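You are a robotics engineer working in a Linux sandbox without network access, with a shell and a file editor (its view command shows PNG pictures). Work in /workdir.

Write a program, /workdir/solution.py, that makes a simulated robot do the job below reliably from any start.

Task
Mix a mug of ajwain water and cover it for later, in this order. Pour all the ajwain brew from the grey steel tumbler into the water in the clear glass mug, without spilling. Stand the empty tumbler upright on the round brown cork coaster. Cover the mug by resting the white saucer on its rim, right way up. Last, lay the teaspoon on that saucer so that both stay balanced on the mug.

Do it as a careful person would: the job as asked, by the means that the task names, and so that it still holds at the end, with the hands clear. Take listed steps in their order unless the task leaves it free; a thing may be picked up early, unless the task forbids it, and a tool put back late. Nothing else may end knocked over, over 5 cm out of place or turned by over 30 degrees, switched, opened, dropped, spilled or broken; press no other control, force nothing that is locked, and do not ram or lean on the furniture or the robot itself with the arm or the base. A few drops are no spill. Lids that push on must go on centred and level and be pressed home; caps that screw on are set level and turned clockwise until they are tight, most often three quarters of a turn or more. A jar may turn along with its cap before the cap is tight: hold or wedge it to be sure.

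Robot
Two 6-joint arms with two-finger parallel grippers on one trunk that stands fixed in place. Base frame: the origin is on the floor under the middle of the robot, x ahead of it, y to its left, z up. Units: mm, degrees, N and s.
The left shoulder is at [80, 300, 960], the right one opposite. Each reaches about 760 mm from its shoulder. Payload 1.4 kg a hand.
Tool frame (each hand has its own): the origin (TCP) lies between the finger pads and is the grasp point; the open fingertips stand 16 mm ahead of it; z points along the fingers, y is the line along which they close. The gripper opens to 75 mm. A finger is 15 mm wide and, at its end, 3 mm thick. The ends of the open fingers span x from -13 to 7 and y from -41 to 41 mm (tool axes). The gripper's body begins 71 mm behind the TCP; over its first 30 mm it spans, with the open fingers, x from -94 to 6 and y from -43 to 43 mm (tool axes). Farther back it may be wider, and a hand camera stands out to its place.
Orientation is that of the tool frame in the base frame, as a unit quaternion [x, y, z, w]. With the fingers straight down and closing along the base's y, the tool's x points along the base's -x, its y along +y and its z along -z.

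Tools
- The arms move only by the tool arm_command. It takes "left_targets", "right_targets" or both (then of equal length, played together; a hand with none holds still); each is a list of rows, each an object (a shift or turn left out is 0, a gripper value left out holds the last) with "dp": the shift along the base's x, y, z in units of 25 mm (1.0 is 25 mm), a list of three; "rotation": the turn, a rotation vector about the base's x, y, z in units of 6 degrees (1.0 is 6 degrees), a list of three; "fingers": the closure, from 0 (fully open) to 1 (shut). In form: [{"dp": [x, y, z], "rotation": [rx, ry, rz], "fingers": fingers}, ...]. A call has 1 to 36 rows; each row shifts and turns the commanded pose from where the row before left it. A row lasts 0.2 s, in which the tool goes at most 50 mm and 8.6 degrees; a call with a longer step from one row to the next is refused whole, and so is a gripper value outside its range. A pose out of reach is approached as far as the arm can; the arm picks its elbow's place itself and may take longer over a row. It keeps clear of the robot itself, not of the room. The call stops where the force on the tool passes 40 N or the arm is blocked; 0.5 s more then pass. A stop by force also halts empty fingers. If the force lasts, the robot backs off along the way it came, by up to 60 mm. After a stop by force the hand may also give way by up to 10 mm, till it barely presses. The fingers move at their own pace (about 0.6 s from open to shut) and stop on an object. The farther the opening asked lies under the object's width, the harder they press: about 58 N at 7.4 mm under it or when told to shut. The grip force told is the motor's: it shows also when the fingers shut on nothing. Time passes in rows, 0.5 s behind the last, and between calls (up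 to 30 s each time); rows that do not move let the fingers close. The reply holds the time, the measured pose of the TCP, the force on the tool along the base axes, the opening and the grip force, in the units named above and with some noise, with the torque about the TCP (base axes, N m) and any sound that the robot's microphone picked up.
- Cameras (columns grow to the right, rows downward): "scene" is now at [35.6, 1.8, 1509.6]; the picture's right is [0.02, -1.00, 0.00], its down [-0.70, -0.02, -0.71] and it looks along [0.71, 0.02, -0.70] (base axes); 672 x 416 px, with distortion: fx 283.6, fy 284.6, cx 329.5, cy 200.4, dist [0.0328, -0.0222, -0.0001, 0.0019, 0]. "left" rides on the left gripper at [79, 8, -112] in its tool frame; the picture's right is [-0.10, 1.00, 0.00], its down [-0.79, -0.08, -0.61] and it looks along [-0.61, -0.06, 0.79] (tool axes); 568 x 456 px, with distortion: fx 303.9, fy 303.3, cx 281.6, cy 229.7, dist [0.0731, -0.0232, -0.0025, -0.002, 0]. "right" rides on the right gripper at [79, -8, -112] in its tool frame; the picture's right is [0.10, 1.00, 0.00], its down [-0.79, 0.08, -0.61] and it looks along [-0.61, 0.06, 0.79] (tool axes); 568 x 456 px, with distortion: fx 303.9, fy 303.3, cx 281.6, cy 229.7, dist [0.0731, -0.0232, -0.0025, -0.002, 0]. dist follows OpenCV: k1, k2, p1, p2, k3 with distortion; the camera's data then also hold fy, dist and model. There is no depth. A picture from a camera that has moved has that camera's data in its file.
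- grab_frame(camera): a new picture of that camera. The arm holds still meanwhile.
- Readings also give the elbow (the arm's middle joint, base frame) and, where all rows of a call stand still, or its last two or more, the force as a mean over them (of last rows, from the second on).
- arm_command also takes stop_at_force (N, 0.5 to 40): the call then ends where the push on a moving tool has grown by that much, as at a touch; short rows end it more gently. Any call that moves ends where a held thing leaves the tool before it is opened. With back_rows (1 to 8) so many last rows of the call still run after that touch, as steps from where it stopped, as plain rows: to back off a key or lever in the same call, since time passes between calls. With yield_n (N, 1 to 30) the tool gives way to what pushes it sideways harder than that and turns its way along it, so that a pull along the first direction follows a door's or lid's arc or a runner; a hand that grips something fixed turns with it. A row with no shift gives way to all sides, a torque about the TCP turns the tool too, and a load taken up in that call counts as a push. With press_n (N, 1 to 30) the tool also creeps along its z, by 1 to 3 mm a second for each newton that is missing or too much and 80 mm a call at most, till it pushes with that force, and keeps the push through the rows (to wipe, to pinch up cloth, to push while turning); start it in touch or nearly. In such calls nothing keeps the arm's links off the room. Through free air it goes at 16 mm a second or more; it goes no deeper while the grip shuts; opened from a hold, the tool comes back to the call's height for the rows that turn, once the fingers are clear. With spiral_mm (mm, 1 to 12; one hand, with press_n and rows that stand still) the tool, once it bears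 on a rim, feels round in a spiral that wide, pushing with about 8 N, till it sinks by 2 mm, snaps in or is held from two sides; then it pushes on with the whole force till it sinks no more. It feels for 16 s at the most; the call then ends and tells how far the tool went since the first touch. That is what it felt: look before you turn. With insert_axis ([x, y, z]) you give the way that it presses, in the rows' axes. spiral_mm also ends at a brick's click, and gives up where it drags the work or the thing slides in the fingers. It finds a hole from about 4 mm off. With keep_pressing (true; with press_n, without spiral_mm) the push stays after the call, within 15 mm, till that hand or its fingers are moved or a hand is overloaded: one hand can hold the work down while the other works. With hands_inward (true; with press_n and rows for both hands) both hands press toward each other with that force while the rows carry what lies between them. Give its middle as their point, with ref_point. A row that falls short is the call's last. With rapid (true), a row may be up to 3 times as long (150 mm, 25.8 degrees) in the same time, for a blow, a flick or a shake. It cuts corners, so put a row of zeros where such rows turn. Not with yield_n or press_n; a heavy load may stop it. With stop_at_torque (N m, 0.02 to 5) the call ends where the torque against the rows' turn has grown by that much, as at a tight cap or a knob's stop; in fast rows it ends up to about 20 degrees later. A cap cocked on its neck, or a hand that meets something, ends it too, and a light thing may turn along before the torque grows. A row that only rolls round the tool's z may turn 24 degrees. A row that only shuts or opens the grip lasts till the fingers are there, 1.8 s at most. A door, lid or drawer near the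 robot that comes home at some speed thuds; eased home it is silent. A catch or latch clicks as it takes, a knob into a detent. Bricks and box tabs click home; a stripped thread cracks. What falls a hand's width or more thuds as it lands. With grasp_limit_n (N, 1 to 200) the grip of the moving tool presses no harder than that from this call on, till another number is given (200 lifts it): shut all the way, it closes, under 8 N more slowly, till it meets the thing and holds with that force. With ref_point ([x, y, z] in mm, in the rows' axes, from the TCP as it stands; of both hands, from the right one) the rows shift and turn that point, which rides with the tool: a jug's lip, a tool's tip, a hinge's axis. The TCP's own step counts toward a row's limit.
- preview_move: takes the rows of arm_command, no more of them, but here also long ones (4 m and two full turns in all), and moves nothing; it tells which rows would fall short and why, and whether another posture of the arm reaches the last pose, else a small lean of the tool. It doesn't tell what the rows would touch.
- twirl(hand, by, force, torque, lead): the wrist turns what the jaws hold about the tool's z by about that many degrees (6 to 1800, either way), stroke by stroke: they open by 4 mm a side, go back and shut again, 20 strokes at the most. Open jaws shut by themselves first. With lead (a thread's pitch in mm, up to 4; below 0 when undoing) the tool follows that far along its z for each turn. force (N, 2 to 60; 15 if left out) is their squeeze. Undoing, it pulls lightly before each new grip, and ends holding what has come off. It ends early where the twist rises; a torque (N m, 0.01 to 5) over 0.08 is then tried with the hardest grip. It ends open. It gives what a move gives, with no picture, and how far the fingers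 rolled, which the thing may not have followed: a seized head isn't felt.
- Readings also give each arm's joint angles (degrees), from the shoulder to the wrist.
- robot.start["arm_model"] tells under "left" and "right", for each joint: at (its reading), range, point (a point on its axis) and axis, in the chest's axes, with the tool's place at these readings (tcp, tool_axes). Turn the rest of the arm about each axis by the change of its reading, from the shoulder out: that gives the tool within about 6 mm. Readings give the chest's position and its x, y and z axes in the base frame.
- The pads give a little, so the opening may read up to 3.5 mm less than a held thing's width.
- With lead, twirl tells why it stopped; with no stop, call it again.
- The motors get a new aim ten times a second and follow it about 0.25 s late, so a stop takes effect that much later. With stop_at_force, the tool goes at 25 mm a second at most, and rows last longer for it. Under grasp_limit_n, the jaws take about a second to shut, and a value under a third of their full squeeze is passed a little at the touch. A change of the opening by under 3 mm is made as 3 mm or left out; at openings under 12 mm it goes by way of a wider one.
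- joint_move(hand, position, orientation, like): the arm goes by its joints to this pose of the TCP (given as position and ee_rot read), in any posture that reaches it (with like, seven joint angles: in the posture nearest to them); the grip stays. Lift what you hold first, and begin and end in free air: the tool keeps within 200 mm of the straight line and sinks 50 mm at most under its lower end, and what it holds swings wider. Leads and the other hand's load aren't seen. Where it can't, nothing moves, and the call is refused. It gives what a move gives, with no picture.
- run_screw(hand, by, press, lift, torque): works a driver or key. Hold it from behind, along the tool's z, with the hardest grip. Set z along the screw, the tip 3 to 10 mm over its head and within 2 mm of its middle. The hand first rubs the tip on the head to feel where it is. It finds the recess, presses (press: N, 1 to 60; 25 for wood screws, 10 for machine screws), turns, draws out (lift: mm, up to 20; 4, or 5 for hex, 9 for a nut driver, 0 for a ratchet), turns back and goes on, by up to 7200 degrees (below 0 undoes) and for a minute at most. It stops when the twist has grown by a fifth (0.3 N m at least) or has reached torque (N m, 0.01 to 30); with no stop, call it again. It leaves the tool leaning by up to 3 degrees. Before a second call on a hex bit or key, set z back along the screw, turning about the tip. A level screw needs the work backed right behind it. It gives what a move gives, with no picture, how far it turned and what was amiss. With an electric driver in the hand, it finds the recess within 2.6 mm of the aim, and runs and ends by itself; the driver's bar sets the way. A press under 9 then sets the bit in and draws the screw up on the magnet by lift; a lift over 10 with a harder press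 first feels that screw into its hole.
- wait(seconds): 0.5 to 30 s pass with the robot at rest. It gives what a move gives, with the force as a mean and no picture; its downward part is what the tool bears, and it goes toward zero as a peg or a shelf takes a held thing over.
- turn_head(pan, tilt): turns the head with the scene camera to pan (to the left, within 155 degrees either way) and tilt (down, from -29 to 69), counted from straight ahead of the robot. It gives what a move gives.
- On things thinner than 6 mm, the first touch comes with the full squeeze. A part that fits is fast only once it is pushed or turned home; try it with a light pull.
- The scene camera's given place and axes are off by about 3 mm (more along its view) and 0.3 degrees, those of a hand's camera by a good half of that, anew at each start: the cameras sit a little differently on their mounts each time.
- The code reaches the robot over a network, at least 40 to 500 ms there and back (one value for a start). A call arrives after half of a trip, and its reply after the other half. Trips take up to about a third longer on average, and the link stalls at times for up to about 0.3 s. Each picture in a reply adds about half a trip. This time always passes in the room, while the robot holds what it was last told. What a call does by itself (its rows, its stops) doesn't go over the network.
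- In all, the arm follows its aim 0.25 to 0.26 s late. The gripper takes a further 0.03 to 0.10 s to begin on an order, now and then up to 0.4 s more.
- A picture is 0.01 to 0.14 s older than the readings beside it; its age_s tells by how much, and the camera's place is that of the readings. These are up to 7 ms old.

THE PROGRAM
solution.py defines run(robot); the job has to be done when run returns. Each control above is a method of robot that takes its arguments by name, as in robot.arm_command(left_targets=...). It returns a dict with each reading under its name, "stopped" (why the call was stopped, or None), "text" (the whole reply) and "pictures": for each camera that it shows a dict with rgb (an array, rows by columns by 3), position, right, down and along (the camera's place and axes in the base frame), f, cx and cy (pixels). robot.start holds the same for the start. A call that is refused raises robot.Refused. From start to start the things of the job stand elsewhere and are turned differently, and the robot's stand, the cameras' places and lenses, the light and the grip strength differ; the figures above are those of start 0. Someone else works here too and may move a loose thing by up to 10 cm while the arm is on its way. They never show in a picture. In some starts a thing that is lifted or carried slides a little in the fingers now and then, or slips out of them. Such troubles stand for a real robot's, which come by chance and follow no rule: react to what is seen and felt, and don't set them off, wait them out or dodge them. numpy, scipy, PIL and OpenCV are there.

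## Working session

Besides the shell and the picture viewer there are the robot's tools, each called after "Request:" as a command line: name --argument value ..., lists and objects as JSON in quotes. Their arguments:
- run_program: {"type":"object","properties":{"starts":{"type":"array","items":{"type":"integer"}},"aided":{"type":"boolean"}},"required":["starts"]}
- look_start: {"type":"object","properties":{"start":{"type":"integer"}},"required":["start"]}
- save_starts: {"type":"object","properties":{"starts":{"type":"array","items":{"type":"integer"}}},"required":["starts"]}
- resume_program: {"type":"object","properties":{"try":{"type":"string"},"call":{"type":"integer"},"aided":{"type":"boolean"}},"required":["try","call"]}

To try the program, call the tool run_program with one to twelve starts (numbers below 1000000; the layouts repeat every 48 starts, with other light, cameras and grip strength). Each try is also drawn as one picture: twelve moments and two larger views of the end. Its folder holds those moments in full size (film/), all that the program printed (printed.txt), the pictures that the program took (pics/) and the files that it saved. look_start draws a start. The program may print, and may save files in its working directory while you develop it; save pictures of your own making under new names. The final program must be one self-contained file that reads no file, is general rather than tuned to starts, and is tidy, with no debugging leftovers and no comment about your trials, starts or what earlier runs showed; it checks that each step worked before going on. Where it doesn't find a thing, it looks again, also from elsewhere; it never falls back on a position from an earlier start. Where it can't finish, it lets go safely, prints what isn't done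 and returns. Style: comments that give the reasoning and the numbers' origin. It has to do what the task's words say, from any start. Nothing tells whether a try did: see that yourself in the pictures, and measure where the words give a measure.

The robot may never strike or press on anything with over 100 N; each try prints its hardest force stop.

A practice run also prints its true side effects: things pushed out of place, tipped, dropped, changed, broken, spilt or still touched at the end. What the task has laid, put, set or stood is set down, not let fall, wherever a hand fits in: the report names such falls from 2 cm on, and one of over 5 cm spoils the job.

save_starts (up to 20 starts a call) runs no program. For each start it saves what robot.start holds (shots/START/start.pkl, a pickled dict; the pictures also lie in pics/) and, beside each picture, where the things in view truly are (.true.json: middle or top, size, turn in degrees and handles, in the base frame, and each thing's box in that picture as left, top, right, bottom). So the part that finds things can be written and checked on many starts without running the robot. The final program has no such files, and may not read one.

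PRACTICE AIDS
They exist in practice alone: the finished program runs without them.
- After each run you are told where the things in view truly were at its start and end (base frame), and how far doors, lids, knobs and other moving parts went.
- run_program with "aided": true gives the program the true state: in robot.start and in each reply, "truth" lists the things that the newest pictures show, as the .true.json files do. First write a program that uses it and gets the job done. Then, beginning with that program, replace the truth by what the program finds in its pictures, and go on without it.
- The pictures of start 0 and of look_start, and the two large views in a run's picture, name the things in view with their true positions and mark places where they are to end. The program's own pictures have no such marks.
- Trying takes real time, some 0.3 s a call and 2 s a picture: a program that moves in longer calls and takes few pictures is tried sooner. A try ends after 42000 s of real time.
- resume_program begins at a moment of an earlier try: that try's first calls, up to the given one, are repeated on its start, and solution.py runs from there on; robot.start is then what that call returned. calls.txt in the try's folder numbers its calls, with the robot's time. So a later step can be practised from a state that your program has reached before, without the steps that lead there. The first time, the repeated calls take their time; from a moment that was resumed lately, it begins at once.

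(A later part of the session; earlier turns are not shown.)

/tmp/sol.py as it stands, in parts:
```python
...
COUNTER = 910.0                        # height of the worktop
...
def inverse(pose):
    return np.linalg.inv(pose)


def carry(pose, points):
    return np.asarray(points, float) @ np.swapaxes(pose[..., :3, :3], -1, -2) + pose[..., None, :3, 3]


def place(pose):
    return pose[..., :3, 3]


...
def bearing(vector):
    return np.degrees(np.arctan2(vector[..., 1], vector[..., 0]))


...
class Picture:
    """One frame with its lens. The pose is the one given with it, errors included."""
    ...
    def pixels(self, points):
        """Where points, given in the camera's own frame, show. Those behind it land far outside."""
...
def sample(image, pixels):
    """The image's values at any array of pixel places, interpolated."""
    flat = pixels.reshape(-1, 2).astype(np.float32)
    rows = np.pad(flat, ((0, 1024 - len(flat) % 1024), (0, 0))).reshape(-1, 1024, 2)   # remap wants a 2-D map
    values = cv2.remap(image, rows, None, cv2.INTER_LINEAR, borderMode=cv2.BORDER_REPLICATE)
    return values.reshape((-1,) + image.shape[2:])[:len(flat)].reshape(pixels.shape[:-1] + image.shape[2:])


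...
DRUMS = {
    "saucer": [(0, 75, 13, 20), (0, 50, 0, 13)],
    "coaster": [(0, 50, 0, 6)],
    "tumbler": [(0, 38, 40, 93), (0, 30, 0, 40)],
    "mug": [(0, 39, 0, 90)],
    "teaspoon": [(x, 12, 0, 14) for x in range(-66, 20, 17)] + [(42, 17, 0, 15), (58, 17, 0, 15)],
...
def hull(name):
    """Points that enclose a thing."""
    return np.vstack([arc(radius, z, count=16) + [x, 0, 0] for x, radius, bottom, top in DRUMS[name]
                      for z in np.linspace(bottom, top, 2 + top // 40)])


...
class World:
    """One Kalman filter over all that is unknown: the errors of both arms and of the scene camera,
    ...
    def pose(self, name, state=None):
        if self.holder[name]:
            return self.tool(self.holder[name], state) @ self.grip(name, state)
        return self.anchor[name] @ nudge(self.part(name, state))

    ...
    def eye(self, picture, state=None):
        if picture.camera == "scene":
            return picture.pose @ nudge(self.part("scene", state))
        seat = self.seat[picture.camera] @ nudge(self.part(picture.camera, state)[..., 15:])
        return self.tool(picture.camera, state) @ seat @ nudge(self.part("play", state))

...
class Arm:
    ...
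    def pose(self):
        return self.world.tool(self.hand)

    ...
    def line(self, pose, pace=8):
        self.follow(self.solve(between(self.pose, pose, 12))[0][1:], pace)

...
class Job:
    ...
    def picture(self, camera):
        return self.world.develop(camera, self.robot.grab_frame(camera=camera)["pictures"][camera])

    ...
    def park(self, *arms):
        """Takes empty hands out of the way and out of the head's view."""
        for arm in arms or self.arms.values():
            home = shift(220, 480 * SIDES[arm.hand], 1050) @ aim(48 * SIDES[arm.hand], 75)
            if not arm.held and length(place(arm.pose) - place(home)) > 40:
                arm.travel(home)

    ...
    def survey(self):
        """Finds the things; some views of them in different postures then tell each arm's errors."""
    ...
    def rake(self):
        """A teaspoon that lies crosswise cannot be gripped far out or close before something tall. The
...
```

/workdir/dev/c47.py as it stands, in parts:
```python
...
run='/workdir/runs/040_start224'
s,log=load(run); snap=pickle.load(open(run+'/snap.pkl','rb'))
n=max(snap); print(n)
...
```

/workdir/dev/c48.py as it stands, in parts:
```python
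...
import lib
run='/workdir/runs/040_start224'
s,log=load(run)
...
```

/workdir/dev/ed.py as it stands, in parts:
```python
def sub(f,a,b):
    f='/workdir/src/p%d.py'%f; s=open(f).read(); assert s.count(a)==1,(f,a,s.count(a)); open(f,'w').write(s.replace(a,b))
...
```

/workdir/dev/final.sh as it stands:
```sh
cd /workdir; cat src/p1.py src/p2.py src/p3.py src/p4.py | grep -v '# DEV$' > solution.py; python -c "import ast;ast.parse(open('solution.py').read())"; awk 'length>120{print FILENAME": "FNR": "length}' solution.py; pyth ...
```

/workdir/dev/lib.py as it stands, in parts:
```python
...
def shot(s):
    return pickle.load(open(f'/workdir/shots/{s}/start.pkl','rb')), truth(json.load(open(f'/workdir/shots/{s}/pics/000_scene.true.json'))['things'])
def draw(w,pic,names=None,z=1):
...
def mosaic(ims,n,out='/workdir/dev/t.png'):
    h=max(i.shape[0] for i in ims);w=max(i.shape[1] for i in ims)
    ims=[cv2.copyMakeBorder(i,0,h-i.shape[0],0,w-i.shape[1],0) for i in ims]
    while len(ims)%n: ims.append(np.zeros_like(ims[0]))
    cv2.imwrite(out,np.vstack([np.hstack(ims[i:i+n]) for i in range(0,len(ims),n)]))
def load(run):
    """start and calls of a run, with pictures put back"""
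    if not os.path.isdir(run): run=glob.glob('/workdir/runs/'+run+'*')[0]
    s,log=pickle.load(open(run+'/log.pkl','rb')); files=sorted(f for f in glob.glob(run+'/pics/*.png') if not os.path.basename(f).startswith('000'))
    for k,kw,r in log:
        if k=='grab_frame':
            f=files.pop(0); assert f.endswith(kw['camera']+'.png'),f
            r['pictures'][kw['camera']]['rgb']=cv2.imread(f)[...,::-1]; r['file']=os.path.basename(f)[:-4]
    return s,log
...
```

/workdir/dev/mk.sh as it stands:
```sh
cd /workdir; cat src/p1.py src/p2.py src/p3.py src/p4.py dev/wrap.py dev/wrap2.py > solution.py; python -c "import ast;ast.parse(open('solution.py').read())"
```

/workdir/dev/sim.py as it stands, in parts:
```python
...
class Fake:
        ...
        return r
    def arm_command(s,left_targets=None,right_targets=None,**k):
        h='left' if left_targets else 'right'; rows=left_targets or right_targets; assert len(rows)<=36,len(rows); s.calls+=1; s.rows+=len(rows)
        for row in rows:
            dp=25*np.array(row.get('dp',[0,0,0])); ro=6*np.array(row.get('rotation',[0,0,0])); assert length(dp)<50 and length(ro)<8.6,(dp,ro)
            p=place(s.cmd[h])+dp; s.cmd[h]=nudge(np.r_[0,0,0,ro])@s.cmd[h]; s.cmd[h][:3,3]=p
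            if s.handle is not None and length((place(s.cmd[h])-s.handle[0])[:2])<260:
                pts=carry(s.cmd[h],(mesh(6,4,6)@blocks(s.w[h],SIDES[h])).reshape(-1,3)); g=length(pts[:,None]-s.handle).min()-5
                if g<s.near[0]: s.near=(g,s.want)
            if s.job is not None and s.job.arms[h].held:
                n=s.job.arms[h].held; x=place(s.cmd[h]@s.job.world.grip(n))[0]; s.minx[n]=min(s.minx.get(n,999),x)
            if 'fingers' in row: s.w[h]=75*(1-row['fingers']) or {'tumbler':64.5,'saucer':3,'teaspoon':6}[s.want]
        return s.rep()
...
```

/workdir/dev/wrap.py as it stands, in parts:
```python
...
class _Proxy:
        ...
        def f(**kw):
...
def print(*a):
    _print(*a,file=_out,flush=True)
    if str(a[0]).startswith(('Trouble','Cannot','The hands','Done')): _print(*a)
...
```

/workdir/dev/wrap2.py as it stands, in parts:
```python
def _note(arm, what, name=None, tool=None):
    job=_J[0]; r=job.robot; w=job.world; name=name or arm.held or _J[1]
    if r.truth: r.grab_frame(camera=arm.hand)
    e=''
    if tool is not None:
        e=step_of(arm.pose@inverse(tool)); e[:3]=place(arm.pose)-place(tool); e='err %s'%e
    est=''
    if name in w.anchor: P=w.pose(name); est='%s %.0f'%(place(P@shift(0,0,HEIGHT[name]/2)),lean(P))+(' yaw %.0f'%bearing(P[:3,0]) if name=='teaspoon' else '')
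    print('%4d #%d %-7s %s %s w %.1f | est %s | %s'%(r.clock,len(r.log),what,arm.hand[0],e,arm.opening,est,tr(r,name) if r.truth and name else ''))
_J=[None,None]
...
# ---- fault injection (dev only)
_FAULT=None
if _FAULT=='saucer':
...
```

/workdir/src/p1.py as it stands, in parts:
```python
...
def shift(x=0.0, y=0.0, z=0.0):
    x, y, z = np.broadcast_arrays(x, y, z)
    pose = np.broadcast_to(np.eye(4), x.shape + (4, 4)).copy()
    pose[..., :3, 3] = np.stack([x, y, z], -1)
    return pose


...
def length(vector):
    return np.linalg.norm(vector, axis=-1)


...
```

```bash
cd /workdir; tail -n +76 dev/wrap2.py; cat dev/wrap.py | head -50; cp -r src src_v9; sh dev/final.sh; cp solution.py dev/clean_v9.py
```

```text
if _FAULT=='saucer':
    _sd0=Job.set_down
    def _sd1(self,arm,pose,done=[]):
        if arm.held=='saucer' and not done: done.append(1); pose=shift(8,6,0)@pose
        return _sd0(self,arm,pose)
    Job.set_down=_sd1


# ---- development wrapper
import pickle as _pk, traceback as _tb
np.set_printoptions(precision=1, suppress=True, linewidth=200)
_TN={'saucer':'saucer','coaster':'coaster','tumbler':'steel tumbler','mug':'rim of the glass mug','teaspoon':'teaspoon'}
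class _Proxy:
    def __init__(s, r): s.r=r; s.start=r.start; s.Refused=r.Refused; s.log=[]; s.truth=r.start.get('truth',[]); s.clock=0
    def __getattr__(s, k):
        def f(**kw):
            try: rep=getattr(s.r,k)(**kw)
            except s.r.Refused as e:
                s.log.append((k,kw,('refused',str(e)))); print('REFUSED',k,e); raise
            small={a:b for a,b in rep.items() if a!='pictures'}
            small['pictures']={c:{a:b for a,b in p.items() if a!='rgb'} for c,p in rep.get('pictures',{}).items()}
            s.log.append((k,kw,small)); s.clock=rep.get('clock',s.clock)
            if rep.get('truth'): s.truth=rep['truth']
            extra=[l for l in rep['text'].split('\n') if l.split(':')[0] not in rep and l.strip() and l!='taken']
            if rep['stopped'] or extra: print('   [%d] %s stopped=%s %s'%(len(s.log),k,rep['stopped'],' / '.join(extra)[:300]))
            return rep
        return f
def tr(robot,name):
    for t in robot.truth:
        if t['name']==_TN[name]: return 'true %s tilt %s yaw %s'%(np.array(t.get('centre') or t.get('top')).astype(int),t.get('tilt'),t.get('yaw'))+str({k:v for k,v in t.items() if k not in('name','centre','top','size','yaw','tilt','foot_top_z','box','handles')} or '')
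    return name+' not in truth'
_run=run
_out=open('dev.txt','w'); _print=print
def print(*a):
    _print(*a,file=_out,flush=True)
    if str(a[0]).startswith(('Trouble','Cannot','The hands','Done')): _print(*a)
def run(robot):
    p=_Proxy(robot)
    try: _run(p)
    except Exception: print(_tb.format_exc()); _print(_tb.format_exc()[-200:])
    _pk.dump((robot.start,p.log),open('log.pkl','wb'))
1595 solution.py
```

```bash
cd /workdir; cat >> dev/wrap2.py <<'E'
if _FAULT=='rake':
    def _run(robot):
        job=Job(robot); job.survey(); w=job.world; _J[1]='teaspoon'
        def show(t): P=w.pose('teaspoon'); _print(t,place(P)[:2],'%.0f'%bearing(P[:3,0]))
        show('before')
        try: job.rake()
        except Trouble as t: _print(t)
        show('after'); job.park()
E
sed -i "s/^_FAULT=None/_FAULT='rake'/" dev/wrap2.py; sh dev/mk.sh
```

```text
(no output)
```

Request:
run_program --starts '[22,24,32,40,28,9]'

```text
start 22: the program ran to its end; ended at 119 s after 38 calls; force stops 0; side effects: none; picture: runs/041_start22/film.png
truly, at the start (base frame, mm): steel tumbler middle [471.0, 80.0, 957.0], turned -144.0 degrees; glass mug middle [758.0, -50.0, 955.0], turned 50.0 degrees; coaster middle [609.0, 133.0, 913.0], turned -137.0 degrees; saucer middle [690.0, -306.0, 920.0], turned -82.0 degrees; rim of the glass mug top [748.0, -61.0, 1000.0], turned -142.0 degrees; teaspoon middle [555.0, -112.0, 918.0], turned -82.0 degrees; kitchen scale tare button middle [678.0, 409.0, 929.0], slid to -0.0 (shut 0.0, open 2.0); right counter cupboard door middle [424.0, -309.0, 511.0], turned to 0.0 degrees (shut 0.0, open 108.0); top drawer middle [622.0, 590.0, 779.0], slid to 0.0 (shut 0.0, open 475.0); left counter cupboard door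 middle [424.0, 89.0, 511.0], turned to 0.0 degrees (shut 0.0, open 108.0)
truly, at the end (base frame, mm): steel tumbler middle [471.0, 80.0, 957.0], turned -144.0 degrees; glass mug middle [758.0, -50.0, 955.0], turned 50.0 degrees; coaster middle [609.0, 133.0, 913.0], turned -137.0 degrees; saucer middle [690.0, -306.0, 920.0], turned -82.0 degrees; rim of the glass mug top [748.0, -61.0, 1000.0], turned -142.0 degrees; teaspoon middle [529.0, -48.0, 918.0], turned -81.0 degrees
truly, parts that move: kitchen scale tare button slides from 0 (shut) to 2 (open) mm: -0 at the start, -0 to -0 on the way, -0 at the end; right counter cupboard door turns from 0 (shut) to 108 (open) degrees: 0 at the start, 0 to 0 on the way, 0 at the end; top drawer slides from 0 (shut) to 475 (open) mm: 0 at the start, 0 to 0 on the way, 0 at the end; left counter cupboard door turns from 0 (shut) to 108 (open) degrees: 0 at the start, 0 to 0 on the way, 0 at the end; grinder dial turns from 0 (shut) to 144 (open) degrees: 0 at the start, 0 to 0 on the way, 0 at the end; kettle switch turns from 0 (shut) to 14 (open) degrees: 0 at the start, 0 to 0 on the way, 0 at the end; kettle lid turns from 0 (shut) to 82 (open) degrees: -0 at the start, -0 to -0 on the way, -0 at the end; narrow unit drawer slides from 0 (shut) to 475 (open) mm: 0 at the start, 0 to 0 on the way, 0 at the end
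before [ 564.2 -119.2] -76
after [532.9 -52.2] -71

start 24: the program ran to its end; ended at 129 s after 42 calls; force stops 0; side effects: none; picture: runs/041_start24/film.png
truly, at the start (base frame, mm): steel tumbler middle [642.0, 321.0, 957.0], turned 57.0 degrees; glass mug middle [743.0, -9.0, 955.0], turned 9.0 degrees; coaster middle [816.0, 230.0, 913.0], turned 78.0 degrees; saucer middle [641.0, -170.0, 920.0], turned -76.0 degrees; rim of the glass mug top [728.0, -11.0, 1000.0], turned 177.0 degrees; teaspoon middle [545.0, 53.0, 918.0], turned 76.0 degrees; left counter cupboard door middle [524.0, 239.0, 511.0], turned to 0.0 degrees (shut 0.0, open 108.0); right counter cupboard door middle [524.0, -159.0, 511.0], turned to 0.0 degrees (shut 0.0, open 108.0); narrow unit drawer middle [724.0, -560.0, 781.0], slid to 0.0 (shut 0.0, open 475.0)
truly, at the end (base frame, mm): steel tumbler middle [642.0, 321.0, 957.0], turned 57.0 degrees; glass mug middle [743.0, -9.0, 955.0], turned 9.0 degrees; coaster middle [816.0, 230.0, 913.0], turned 78.0 degrees; saucer middle [641.0, -170.0, 920.0], turned -76.0 degrees; rim of the glass mug top [728.0, -11.0, 1000.0], turned 177.0 degrees; teaspoon middle [488.0, 85.0, 911.0], turned 35.0 degrees
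truly, parts that move: left counter cupboard door turns from 0 (shut) to 108 (open) degrees: 0 at the start, 0 to 0 on the way, 0 at the end; right counter cupboard door turns from 0 (shut) to 108 (open) degrees: 0 at the start, 0 to 0 on the way, 0 at the end; narrow unit drawer slides from 0 (shut) to 475 (open) mm: 0 at the start, 0 to 0 on the way, 0 at the end; grinder dial turns from 0 (shut) to 144 (open) degrees: 0 at the start, 0 to 0 on the way, 0 at the end; kettle switch turns from 0 (shut) to 14 (open) degrees: 0 at the start, 0 to 0 on the way, 0 at the end; kitchen scale tare button slides from 0 (shut) to 2 (open) mm: -0 at the start, -0 to -0 on the way, -0 at the end
before [542.7  50.8] 71
after [484.   83.6] 31

start 32: the program ran to its end; ended at 145 s after 43 calls; force stops 0; side effects: none; picture: runs/041_start32/film.png
truly, at the start (base frame, mm): steel tumbler middle [464.0, 48.0, 957.0], turned -141.0 degrees; glass mug middle [667.0, -35.0, 955.0], turned -115.0 degrees; coaster middle [708.0, 126.0, 913.0], turned -146.0 degrees; saucer middle [685.0, -287.0, 920.0], turned -159.0 degrees; rim of the glass mug top [673.0, -21.0, 1000.0], turned 53.0 degrees; teaspoon middle [482.0, -216.0, 918.0], turned 108.0 degrees; kitchen scale tare button middle [678.0, 409.0, 929.0], slid to -0.0 (shut 0.0, open 2.0); right counter cupboard door middle [424.0, -309.0, 511.0], turned to 0.0 degrees (shut 0.0, open 108.0); top drawer middle [622.0, 590.0, 779.0], slid to 0.0 (shut 0.0, open 475.0); left counter cupboard door middle [424.0, 89.0, 511.0], turned to 0.0 degrees (shut 0.0, open 108.0)
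truly, at the end (base frame, mm): steel tumbler middle [464.0, 48.0, 957.0], turned -141.0 degrees; glass mug middle [667.0, -35.0, 955.0], turned -115.0 degrees; coaster middle [708.0, 126.0, 913.0], turned -146.0 degrees; saucer middle [685.0, -287.0, 920.0], turned -159.0 degrees; rim of the glass mug top [673.0, -21.0, 1000.0], turned 53.0 degrees; teaspoon middle [562.0, -171.0, 918.0], turned 106.0 degrees
truly, parts that move: kitchen scale tare button slides from 0 (shut) to 2 (open) mm: -0 at the start, -0 to -0 on the way, -0 at the end; right counter cupboard door turns from 0 (shut) to 108 (open) degrees: 0 at the start, 0 to 0 on the way, 0 at the end; top drawer slides from 0 (shut) to 475 (open) mm: 0 at the start, 0 to 0 on the way, 0 at the end; left counter cupboard door turns from 0 (shut) to 108 (open) degrees: 0 at the start, 0 to 0 on the way, 0 at the end; grinder dial turns from 0 (shut) to 144 (open) degrees: 0 at the start, 0 to 0 on the way, 0 at the end; kettle switch turns from 0 (shut) to 14 (open) degrees: 0 at the start, 0 to 0 on the way, 0 at the end; kettle lid turns from 0 (shut) to 82 (open) degrees: -0 at the start, -0 to -0 on the way, -0 at the end
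before [ 482.1 -224.2] 102
after [ 561.  -173.7] 101

start 40: the program ran to its end; ended at 150 s after 54 calls; force stops 0; side effects: none; picture: runs/041_start40/film.png
truly, at the start (base frame, mm): steel tumbler middle [460.0, 161.0, 957.0], turned 8.0 degrees; glass mug middle [592.0, 30.0, 955.0], turned 84.0 degrees; coaster middle [765.0, 27.0, 913.0], turned -138.0 degrees; saucer middle [644.0, -145.0, 920.0], turned -9.0 degrees; rim of the glass mug top [591.0, 15.0, 1000.0], turned -108.0 degrees; teaspoon middle [513.0, -48.0, 918.0], turned -95.0 degrees; right counter cupboard door middle [424.0, -259.0, 511.0], turned to 0.0 degrees (shut 0.0, open 108.0); kitchen scale tare button middle [678.0, 459.0, 929.0], slid to -0.0 (shut 0.0, open 2.0); left counter cupboard door middle [424.0, 139.0, 511.0], turned to 0.0 degrees (shut 0.0, open 108.0)
truly, at the end (base frame, mm): steel tumbler middle [460.0, 161.0, 957.0], turned 8.0 degrees; glass mug middle [592.0, 30.0, 955.0], turned 84.0 degrees; coaster middle [765.0, 27.0, 913.0], turned -138.0 degrees; saucer middle [602.0, -207.0, 920.0], turned -9.0 degrees; rim of the glass mug top [591.0, 15.0, 1000.0], turned -108.0 degrees; teaspoon middle [443.0, -53.0, 918.0], turned -78.0 degrees
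truly, parts that move: right counter cupboard door turns from 0 (shut) to 108 (open) degrees: 0 at the start, 0 to 0 on the way, 0 at the end; kitchen scale tare button slides from 0 (shut) to 2 (open) mm: -0 at the start, -0 to -0 on the way, -0 at the end; left counter cupboard door turns from 0 (shut) to 108 (open) degrees: 0 at the start, 0 to 0 on the way, 0 at the end; grinder dial turns from 0 (shut) to 144 (open) degrees: 0 at the start, 0 to 0 on the way, 0 at the end; kettle switch turns from 0 (shut) to 14 (open) degrees: 0 at the start, 0 to 0 on the way, 0 at the end; kettle lid turns from 0 (shut) to 82 (open) degrees: -0 at the start, -0 to -0 on the way, -0 at the end; narrow unit drawer slides from 0 (shut) to 475 (open) mm: 0 at the start, 0 to 0 on the way, 0 at the end
before [507.2 -48.4] -88
after [436.7 -57.3] -76

start 28: the program ran to its end; ended at 132 s after 46 calls; force stops 0; side effects: none; picture: runs/041_start28/film.png
truly, at the start (base frame, mm): steel tumbler middle [491.0, 282.0, 957.0], turned 0.0 degrees; glass mug middle [608.0, -33.0, 955.0], turned -29.0 degrees; coaster middle [745.0, 208.0, 913.0], turned -162.0 degrees; saucer middle [521.0, -232.0, 920.0], turned -114.0 degrees; rim of the glass mug top [595.0, -26.0, 1000.0], turned 139.0 degrees; teaspoon middle [492.0, 20.0, 918.0], turned -109.0 degrees; right counter cupboard door middle [424.0, -259.0, 511.0], turned to 0.0 degrees (shut 0.0, open 108.0); kitchen scale tare button middle [678.0, 459.0, 929.0], slid to -0.0 (shut 0.0, open 2.0); left counter cupboard door middle [424.0, 139.0, 511.0], turned to 0.0 degrees (shut 0.0, open 108.0)
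truly, at the end (base frame, mm): steel tumbler middle [491.0, 282.0, 957.0], turned 0.0 degrees; glass mug middle [608.0, -33.0, 955.0], turned -29.0 degrees; coaster middle [745.0, 208.0, 913.0], turned -162.0 degrees; saucer middle [521.0, -232.0, 920.0], turned -114.0 degrees; rim of the glass mug top [595.0, -26.0, 1000.0], turned 139.0 degrees; teaspoon middle [427.0, 29.0, 918.0], turned -87.0 degrees
truly, parts that move: right counter cupboard door turns from 0 (shut) to 108 (open) degrees: 0 at the start, 0 to 0 on the way, 0 at the end; kitchen scale tare button slides from 0 (shut) to 2 (open) mm: -0 at the start, -0 to -0 on the way, -0 at the end; left counter cupboard door turns from 0 (shut) to 108 (open) degrees: 0 at the start, 0 to 0 on the way, 0 at the end; grinder dial turns from 0 (shut) to 144 (open) degrees: 0 at the start, 0 to 0 on the way, 0 at the end; kettle switch turns from 0 (shut) to 14 (open) degrees: 0 at the start, 0 to 0 on the way, 0 at the end; kettle lid turns from 0 (shut) to 82 (open) degrees: -0 at the start, -0 to -0 on the way, -0 at the end
before [490.9  23.5] -103
after [423.7  28.8] -84

start 9: the program ran to its end; ended at 139 s after 43 calls; force stops 0; side effects: none; picture: runs/041_start9/film.png
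truly, at the start (base frame, mm): steel tumbler middle [488.0, 124.0, 957.0], turned 9.0 degrees; glass mug middle [615.0, -48.0, 955.0], turned 100.0 degrees; coaster middle [717.0, 264.0, 913.0], turned -173.0 degrees; saucer middle [704.0, -244.0, 920.0], turned -28.0 degrees; rim of the glass mug top [618.0, -63.0, 1000.0], turned -92.0 degrees; teaspoon middle [502.0, -109.0, 918.0], turned 69.0 degrees; right counter cupboard door middle [424.0, -259.0, 511.0], turned to 0.0 degrees (shut 0.0, open 108.0); kitchen scale tare button middle [678.0, 459.0, 929.0], slid to -0.0 (shut 0.0, open 2.0); left counter cupboard door middle [424.0, 139.0, 511.0], turned to 0.0 degrees (shut 0.0, open 108.0)
truly, at the end (base frame, mm): steel tumbler middle [488.0, 124.0, 957.0], turned 9.0 degrees; glass mug middle [615.0, -48.0, 955.0], turned 100.0 degrees; coaster middle [717.0, 264.0, 913.0], turned -173.0 degrees; saucer middle [704.0, -244.0, 920.0], turned -28.0 degrees; rim of the glass mug top [618.0, -63.0, 1000.0], turned -92.0 degrees; teaspoon middle [549.0, -73.0, 918.0], turned 68.0 degrees
truly, parts that move: right counter cupboard door turns from 0 (shut) to 108 (open) degrees: 0 at the start, 0 to 0 on the way, 0 at the end; kitchen scale tare button slides from 0 (shut) to 2 (open) mm: -0 at the start, -0 to -0 on the way, -0 at the end; left counter cupboard door turns from 0 (shut) to 108 (open) degrees: 0 at the start, 0 to 0 on the way, 0 at the end; grinder dial turns from 0 (shut) to 144 (open) degrees: 0 at the start, 0 to 0 on the way, 0 at the end; kettle switch turns from 0 (shut) to 14 (open) degrees: 0 at the start, 0 to 0 on the way, 0 at the end; kettle lid turns from 0 (shut) to 82 (open) degrees: -0 at the start, -0 to -0 on the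 way, -0 at the end; top drawer slides from 0 (shut) to 475 (open) mm: 0 at the start, 0 to 0 on the way, 0 at the end; narrow unit drawer slides from 0 (shut) to 475 (open) mm: 0 at the start, 0 to 0 on the way, 0 at the end
before [ 501.8 -113.9] 62
after [542.1 -80.9] 65
```

```bash
cd /workdir; for s in 22 24 32 9 40; do echo == $s; tail -n 14 runs/041_start$s/dev.txt | cut -c1-150; done; ls runs/041_start24/pics | tail -8
```

```text
== 22
     #8 scene  find-sau!  find-coa!  find-tum!  find-mug!  find-tea!
     #11 left  sau+
     #13 left  sau+ mug+
     #15 left  coa+ mug+
     #17 left  sau+ coa+ tum+ mug+ tea+
     #19 scene sau+ coa+ tum+ mug+ tea+
     #22 right mug-
     #23 scene coa+ tum+ mug+ tea+
     #25 right sau- coa+ tum+ mug+
     #27 right sau+ mug+
     #29 right coa+ tum+0.74 mug+
     #32 scene sau+ coa+ tum+ mug+ tea+
     #36 scene coa+ tum+ mug+  find-tea=[-27.2  62.3]
     #37 right coa+ mug+ tea+
== 24
     #25 right coa+ tum+ mug+
     #27 right sau+ coa+ mug+
     #29 scene sau+ coa+ tum+ mug+ tea+
     #33 scene sau+ coa+ tum+ mug+  find-tea?
     #34 left  sau+ coa+ mug+ tea+
 107 #35 line    l err [ 3.1 -0.7  2.1 -0.5 -0.6  0.4] w 30.2 | est [543.5  47.2 917. ] 0 yaw 66 | 
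 110 #37 settle  l err [-0.3 -0.6  0.7  0.1  0.1 -0.1] w 30.2 | est [543.5  47.2 917. ] 0 yaw 66 | 
 113 #38 line    l err [-0.2 -0.1  0.1 -0.1  0.3  0. ] w 30.2 | est [543.5  47.2 917. ] 0 yaw 66 | 
 113 #38 settle  l err [-0.2 -0.1  0.1 -0.1  0.3  0. ] w 30.2 | est [543.5  47.2 917. ] 0 yaw 66 | 
 118 #39 line    l err [ 1.6 -0.4 -0.1 -0.3 -0.3  0. ] w 30.2 | est [543.5  47.2 917. ] 0 yaw 66 | 
 118 #39 settle  l err [ 1.6 -0.4 -0.1 -0.3 -0.3  0. ] w 30.2 | est [543.5  47.2 917. ] 0 yaw 66 | 
 121 #40 line    l err [-0.  -0.8  2.7  0.1 -0.2  0.1] w 30.2 | est [543.5  47.2 917. ] 0 yaw 66 | 
 121 #40 settle  l err [-0.  -0.8  2.7  0.1 -0.2  0.1] w 30.2 | est [543.5  47.2 917. ] 0 yaw 66 | 
     #42 scene sau+ coa+ tum+ mug+ tea+
== 32
     #11 left  sau+
     #13 left  sau+ mug+
     #15 left  coa+
     #17 left  sau+ coa+ tum+ mug+ tea+
     #19 scene sau+ coa+ tum+ mug+ tea+
     #22 right coa+
     #24 right mug+
     #26 right sau+
     #28 right coa+ tum+ mug+
     #30 scene sau+ coa+ tum+ mug+ tea+
     #34 scene coa+ tum+ mug+  find-tea?
     #35 right sau+ coa+ mug+ tea- find-tea?
     #38 left  sau+  find-tea?
     #40 left  sau+ tea- find-tea=[78.9 50.5]
== 9
     #11 left  sau+
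     #13 left  sau+ mug- tea+
     #14 scene sau+ tea+
     #17 left  coa+
     #19 left  sau+ coa+ tum+ mug+ tea+
     #21 scene sau+ coa+ tum+ mug+ tea+
     #24 right coa+
     #26 right sau+
     #29 right coa+ tum+ mug+0.68
     #31 right coa+ tum+
     #34 scene sau+ coa+ tum+ mug+ tea+
     #38 scene coa+ tum+  find-tea?
     #39 right sau+ mug+ tea- find-tea?
     #41 left  mug+0.70 tea- find-tea=[40.2 33. ]
== 40
     #31 scene sau+ coa+ tum+ mug+ tea+
     #35 scene coa+ tum+ mug+  find-tea?
     #36 right sau- mug+0.71  find-tea?
     #38 left  sau- coa- tum+ mug+  find-tea?
     #40 left  coa+ tum+ mug+ tea+
 122 #42 line    r err [-0.9 -0.9 -3.2 -0.3  0.1 -0.1] w 30.2 | est [504.4 -47.1 917. ] 0 yaw -87 | 
 123 #43 settle  r err [-0.2 -1.5  0.1 -0.3  0.1 -0.1] w 30.2 | est [504.4 -47.1 917. ] 0 yaw -87 | 
 126 #44 line    r err [-0.4  0.9 -0.5  0.2  0.1  0.4] w 30.2 | est [504.4 -47.1 917. ] 0 yaw -87 | 
 126 #44 settle  r err [-0.4  0.9 -0.5  0.2  0.1  0.4] w 30.2 | est [504.4 -47.1 917. ] 0 yaw -87 | 
 131 #45 line    r err [ 2.8  1.2  4.3  0.8 -1.2 -0.3] w 30.2 | est [504.4 -47.1 917. ] 0 yaw -87 | 
 137 #50 settle  r err [ 1.7  0.2  2.4  0.2 -0.6  0. ] w 30.2 | est [504.4 -47.1 917. ] 0 yaw -87 | 
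 140 #51 line    r err [-6.7 -1.9 -3.4 -1.   2.2  0.8] w 30.2 | est [504.4 -47.1 917. ] 0 yaw -87 | 
 141 #52 settle  r err [-0.5 -0.7 -0.7 -0.1  0.2 -0.2] w 30.2 | est [504.4 -47.1 917. ] 0 yaw -87 | 
     #54 scene sau- find-sau=[-42.  -62.1] coa+ tum+ mug+ tea+
041_scene.json
041_scene.png
047_scene.json
047_scene.png
048_left.json
048_left.png
059_scene.json
059_scene.png
```

View /workdir/runs/041_start24/film.png

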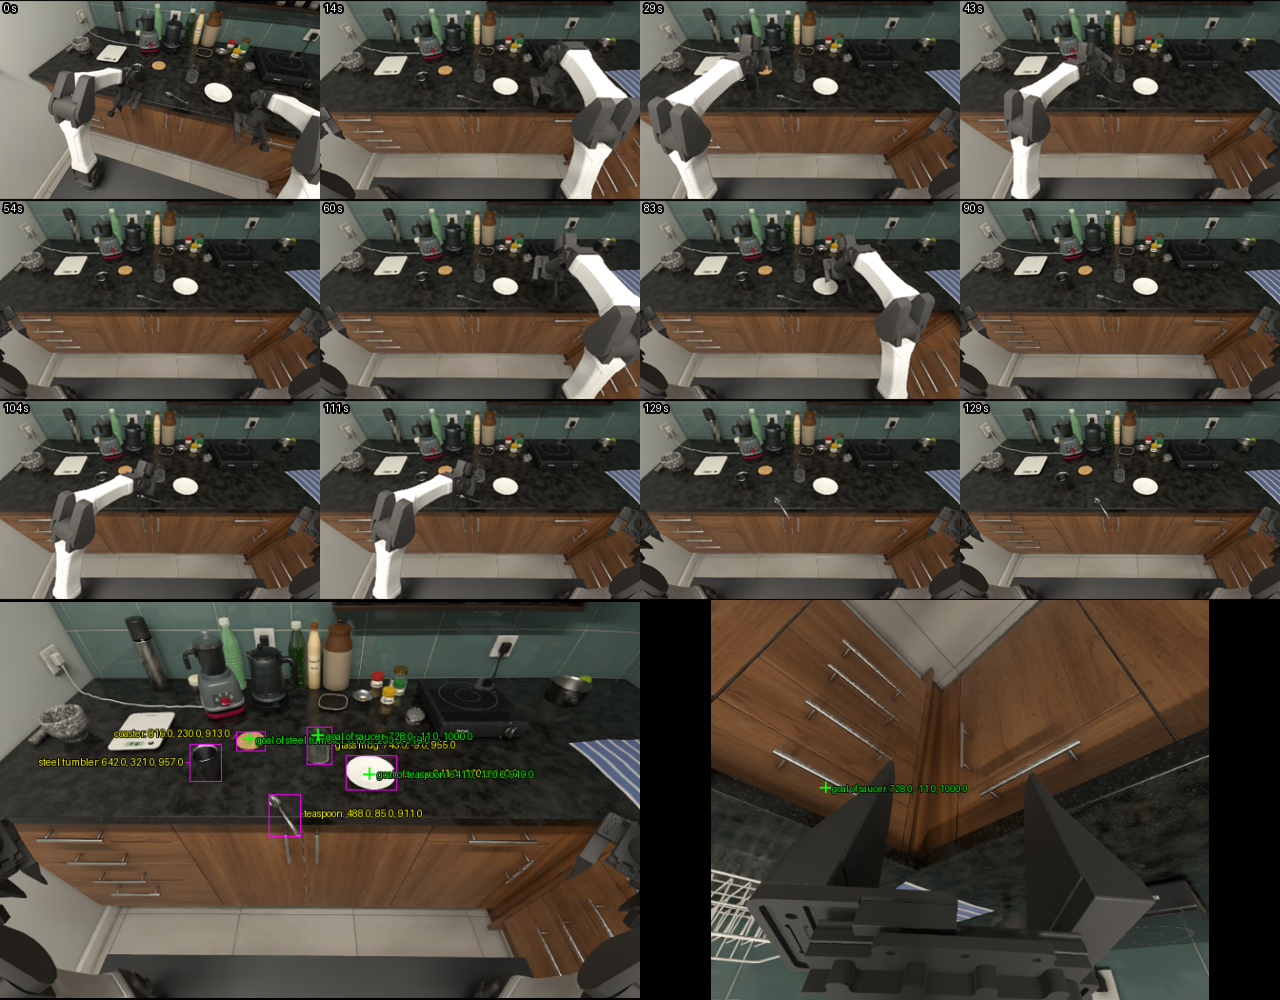

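```bash
cd /workdir/dev; sed -i "s/^_FAULT='rake'/_FAULT=None/" wrap2.py; cat > c50.py <<'E'
from lib import *
rows=[]; ims=[]
for s in range(48):
    d,T=shot(s); th=json.load(open(f'/workdir/shots/{s}/pics/000_scene.true.json'))['things']
    door=[(t.get('centre') or t['top']) for t in th if 'counter cupboard' in t['name']]
    near={n:carry(T[n],hull(n))[:,0].min() for n in T}
    print(s,door[0][0] if door else None,'%.0f'%min(near.values()),min(near,key=near.get),end=' | ' if s%4<3 else '\n')
for run in ('040_start224','039_start216','038_start200','038_start203','040_start230','039_start220'):
    s,log=load(run); w=World(s)
    r=next(r for k,kw,r in log if k=='grab_frame'); pic=Picture('scene',r['pictures']['scene'])
    x,y=np.meshgrid(np.arange(700,200,-1.5),np.arange(500,-500,-1.5),indexing='ij'); X=np.stack([x,y,0*x+COUNTER],-1)
    uv=pic.pixels(carry(inverse(pic.pose),X.reshape(-1,3))).reshape(x.shape+(2,))
    im=np.clip(255*(sample(pic.rgb,uv)[...,::-1]/255)**.7,0,255).astype(np.uint8).copy()
    for v in range(250,700,50): k=int((700-v)/1.5); cv2.line(im,(0,k),(14,k),(0,255,0)); cv2.putText(im,str(v),(16,k+4),0,.4,(0,255,0))
    ims.append(im)
mosaic(ims,2)
E
python c50.py; grep -n "COUNTER *=" -B3 -A6 ../src/p*.py | cut -d- -f2- | head -30
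```

```text
0 None 332 teaspoon | 1 424.0 424 teaspoon | 2 None 330 teaspoon | 3 None 317 teaspoon
4 None 359 teaspoon | 5 None 312 teaspoon | 6 424.0 395 teaspoon | 7 None 448 teaspoon
8 None 372 teaspoon | 9 424.0 451 tumbler | 10 None 394 teaspoon | 11 424.0 424 teaspoon
12 None 366 teaspoon | 13 None 362 teaspoon | 14 424.0 434 teaspoon | 15 424.0 367 teaspoon
16 None 373 teaspoon | 17 None 371 tumbler | 18 None 371 teaspoon | 19 424.0 389 teaspoon
20 424.0 396 teaspoon | 21 None 438 teaspoon | 22 424.0 434 tumbler | 23 424.0 425 tumbler
24 524.0 517 teaspoon | 25 424.0 400 teaspoon | 26 None 371 teaspoon | 27 None 381 teaspoon
28 424.0 447 saucer | 29 None 345 teaspoon | 30 None 388 teaspoon | 31 None 353 teaspoon
32 424.0 427 tumbler | 33 None 428 teaspoon | 34 424.0 392 teaspoon | 35 None 382 teaspoon
36 None 329 teaspoon | 37 None 344 teaspoon | 38 None 383 teaspoon | 39 None 349 teaspoon
40 424.0 423 tumbler | 41 None 349 teaspoon | 42 None 335 teaspoon | 43 None 342 teaspoon
44 424.0 397 teaspoon | 45 424.0 393 teaspoon | 46 None 320 teaspoon | 47 None 389 teaspoon
20-from scipy.spatial.transform import Rotation
21-
22-# Units: mm, degrees, N. Poses are 4x4 matrices; most helpers take whole stacks of them.
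../src/p1.py:23:COUNTER = 910.0                        # height of the worktop
24-SIDES = {"left": 1, "right": -1}       # sign of each shoulder's y
25-OPEN = 75.0                            # the gripper's full opening
26-
27-
28-class Trouble(Exception):
29-    """A step cannot be carried out, or did not work."""
```

View /workdir/dev/t.png

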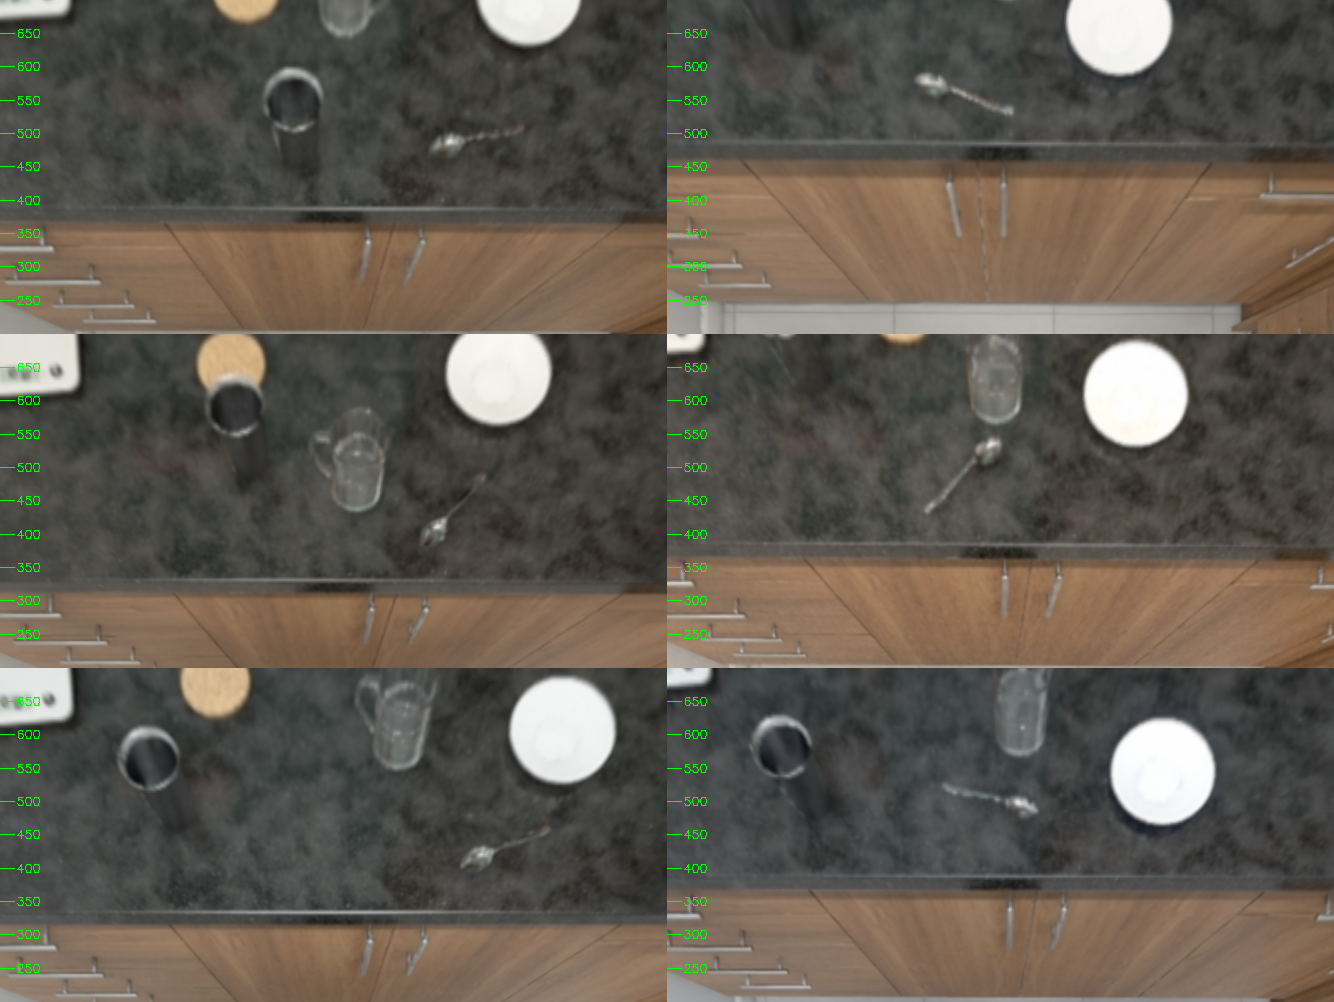

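```bash
cd /workdir; grep -n "def water_colour" -B2 -A28 src/p2.py; grep -n "def sample" -A8 src/p1.py; sed -n '/def __init__(self, start)/,/def reset/p' src/p2.py; sed -n 1,20p src/p1.py
```

```text
426-        return sample(picture.log, pixels)[self.visible(picture, name, points)]
427-
428:    def water_colour(self, picture):
429-        """The hue of the water in the mug, as two colour differences; not numbers if it is hidden."""
430-        colours = self.colours(picture, "mug", np.vstack([arc(22, z, count=12) for z in (25, 35, 45)]))
431-        return np.median(np.diff(colours), 0) if len(colours) > 8 else np.full(2, np.nan)
432-
433-    def dark_share(self, picture):
434-        """The share of the saucer's dish that something darker than its white covers."""
435-        dish = np.vstack([arc(radius, np.interp(radius, *DISH), count=2 * radius) for radius in range(3, 64, 3)])
436-        grey = self.colours(picture, "saucer", dish).mean(1)
437-        return (grey < np.median(grey) - 0.12).sum() / len(dish) if len(grey) else 0.0
154:def sample(image, pixels):
155-    """The image's values at any array of pixel places, interpolated."""
156-    flat = pixels.reshape(-1, 2).astype(np.float32)
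157-    rows = np.pad(flat, ((0, 1024 - len(flat) % 1024), (0, 0))).reshape(-1, 1024, 2)   # remap wants a 2-D map
158-    values = cv2.remap(image, rows, None, cv2.INTER_LINEAR, borderMode=cv2.BORDER_REPLICATE)
159-    return values.reshape((-1,) + image.shape[2:])[:len(flat)].reshape(pixels.shape[:-1] + image.shape[2:])
160-
161-
162-# ---------------------------------------------------------------- kinematics
    def __init__(self, start):
        names = ["scene", "play", *DRUMS]
        self.slots = {"left": np.arange(21), "right": np.arange(21, 42), "blur": np.array([42])}
        self.slots.update({name: 43 + 6 * k + np.arange(6) for k, name in enumerate(names)})
        size = 43 + 6 * len(names)
        self.state, self.cov = np.zeros(size), np.zeros((size, size))
        self.reset("scene", self.SCENE_SPREAD)
        self.chain, self.posture, self.joints, self.opening, self.load, self.seat = {}, {}, {}, {}, {}, {}
        for hand in SIDES:
            self.reset(hand, self.ARM_SPREAD, self.ARM_MEAN)
            self.chain[hand] = Chain(start["arm_model"][hand], np.array(start["chest position"]))
            self.seat[hand] = inverse(read_pose(start, hand)) @ Picture(hand, start["pictures"][hand]).pose
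            self.load[hand] = 0.0
        self.last_opening = OPEN                     # when a held thing was last looked at
        self.anchor, self.holder = {}, {}            # a known thing's pose, in the room or in its holder
        self.read(start)

    def read(self, reply):
        for hand in SIDES:
            if hand + "_position" in reply:
                self.posture[hand] = self.chain[hand].solve(read_pose(reply, hand))[0]
                self.joints[hand], self.opening[hand] = reply[hand + "_joint angles"], reply[hand + "_grip_width"]

    def reset(self, key, spread, mean=0.0):
"""Pours the brew into the mug, stands the tumbler on the coaster, covers the mug and lays the teaspoon on top.

The arms' readings are off by millimetres and degrees, and the cameras give no depth. So one filter (World)
fits the things' known outlines in every picture, and estimates from that both where the things are and how
the arms truly stand. Arm moves a hand to true poses, clear of everything. Job weighs every hand and grip
against the arms' reach, and looks before and after each move that matters.

The gripper's sizes, the limits of a row and the cameras' errors are those of the robot's description. The
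things' sizes and looks, the worktop's height and the hand's outline are measured in calibrated pictures, and
the joints' friction and softness on the arm. Costs only rank choices: 1 is about a millimetre off the ideal.
"""
import collections
import contextlib
import copy
import itertools

import cv2
import numpy as np
from scipy.spatial import KDTree
from scipy.spatial.transform import Rotation
```

```bash
cd /workdir/dev; grep -n "self.log" ../src/p1.py; python - <<'E'
from ed import *
sub(2,'''    def dark_share(self, picture):
''','''    def find_edge(self, picture):
        """Finds where the worktop begins. From the nearest thing toward the robot, its grey gives way to the
        hue of the cupboards. Its front face, 30 mm high, looks like 25 mm more of it."""
        nearest = min(place(self.pose(name))[0] for name in DRUMS)
        out = np.arange(nearest + 60, 200, -4)
        rows = place(shift(out[:, None], np.arange(-200, 201, 20), COUNTER))
        pixels = picture.pixels(carry(inverse(self.eye(picture)), rows.reshape(-1, 3))).reshape(len(out), -1, 2)
        hues = np.median(np.diff(sample(picture.log, pixels)), 1)
        self.edge = min(out[np.argmax(length(hues - hues[0]) > 0.15)] + 25, nearest - 20)

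    def dark_share(self, picture):
''')
sub(2,'''        self.anchor, self.holder = {}, {} ''','''        self.edge = np.inf                           # the x at which the worktop begins
        self.anchor, self.holder = {}, {} ''')
E
cat > c51.py <<'E'
from lib import *
out={}
for run in sorted(glob.glob('/workdir/runs/03[6-9]*')+glob.glob('/workdir/runs/040*')):
    if not os.path.exists(run+'/snap.pkl'): continue
    s,log=pickle.load(open(run+'/log.pkl','rb')); snap=pickle.load(open(run+'/snap.pkl','rb')); w=World(s)
    grabs=[i+1 for i,(k,kw,r) in enumerate(log) if k=='grab_frame']
    files=sorted(f for f in glob.glob(run+'/pics/*.png') if not os.path.basename(f).startswith('000'))
    first=next(i for i,(k,kw,r) in enumerate(log) if k=='arm_command' and 'fingers' in (kw.get('left_targets') or kw['right_targets'])[0])
    n=max(g for g in grabs if g<=first and snap[g][0]=='scene'); w.__dict__.update(snap[n][1])
    d=log[n-1][2]['pictures']['scene']; d['rgb']=cv2.imread(files[grabs.index(n)])[...,::-1]; pic=Picture('scene',d)
    w.find_edge(pic)
    o=np.array([w.edge+40,w.edge+15,w.edge-45,w.edge-70]); rows = place(shift(o[:, None], np.arange(-200, 201, 20), COUNTER))
    px = pic.pixels(carry(inverse(w.eye(pic)), rows.reshape(-1, 3))).reshape(4, -1, 2); h=np.median(np.diff(sample(pic.log, px)), 1)
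    out.setdefault(int(run.split('start')[1])%48,[]).append('%.0f(%.2f/%.2f)'%(w.edge,length(h[1]-h[0]),length(h[2]-h[0])))
print(' '.join('%d:%s'%(k,','.join(v)) for k,v in sorted(out.items())))
E
python c51.py
```

```text
127:        self.log = log = np.log(self.rgb + 10)       # logarithms: the same contrast in any light
134:            return 1.5 * length(sample(self.log, inner) - sample(self.log, outer))
138:        return (sample(self.log, inner) - sample(self.log, outer)).mean(-1) * (2 if kind == "tumbler" else 3)
5:331(0.02/0.42),330(0.01/0.42) 8:332(0.01/0.42),334(0.01/0.43) 9:381(0.01/0.43) 10:339(0.02/0.42),329(0.01/0.41) 11:375(0.01/0.41),383(0.01/0.43) 12:332(0.01/0.42) 13:339(0.02/0.43) 14:383(0.01/0.46) 15:384(0.02/0.41) 16:337(0.01/0.42) 17:331(0.01/0.42) 18:343(0.01/0.43) 19:381(0.01/0.43),385(0.00/0.44) 20:381(0.01/0.45),381(0.01/0.44) 21:327(0.01/0.40) 22:390(0.01/0.43),385(0.01/0.44) 23:384(0.01/0.43),380(0.01/0.43),382(0.01/0.44) 24:480(0.01/0.42) 25:375(0.01/0.46) 26:340(0.01/0.42) 27:337(0.00/0.41) 28:381(0.01/0.43),380(0.01/0.44),383(0.02/0.43),387(0.01/0.43) 29:333(0.01/0.42),332(0.01/0.42) 30:336(0.01/0.41) 31:330(0.01/0.43),334(0.01/0.43) 32:388(0.00/0.45) 33:340(0.01/0.42) 34:383(0.01/0.44) 35:336(0.00/0.42),334(0.01/0.42) 36:332(0.01/0.42),334(0.01/0.41) 37:339(0.01/0.41) 38:330(0.00/0.42),337(0.00/0.43) 39:338(0.01/0.43),337(0.02/0.41) 40:382(0.01/0.43) 41:333(0.01/0.43),333(0.01/0.42) 42:335(0.01/0.41) 43:332(0.02/0.42) 44:380(0.01/0.42) 47:333(0.01/0.41)
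```

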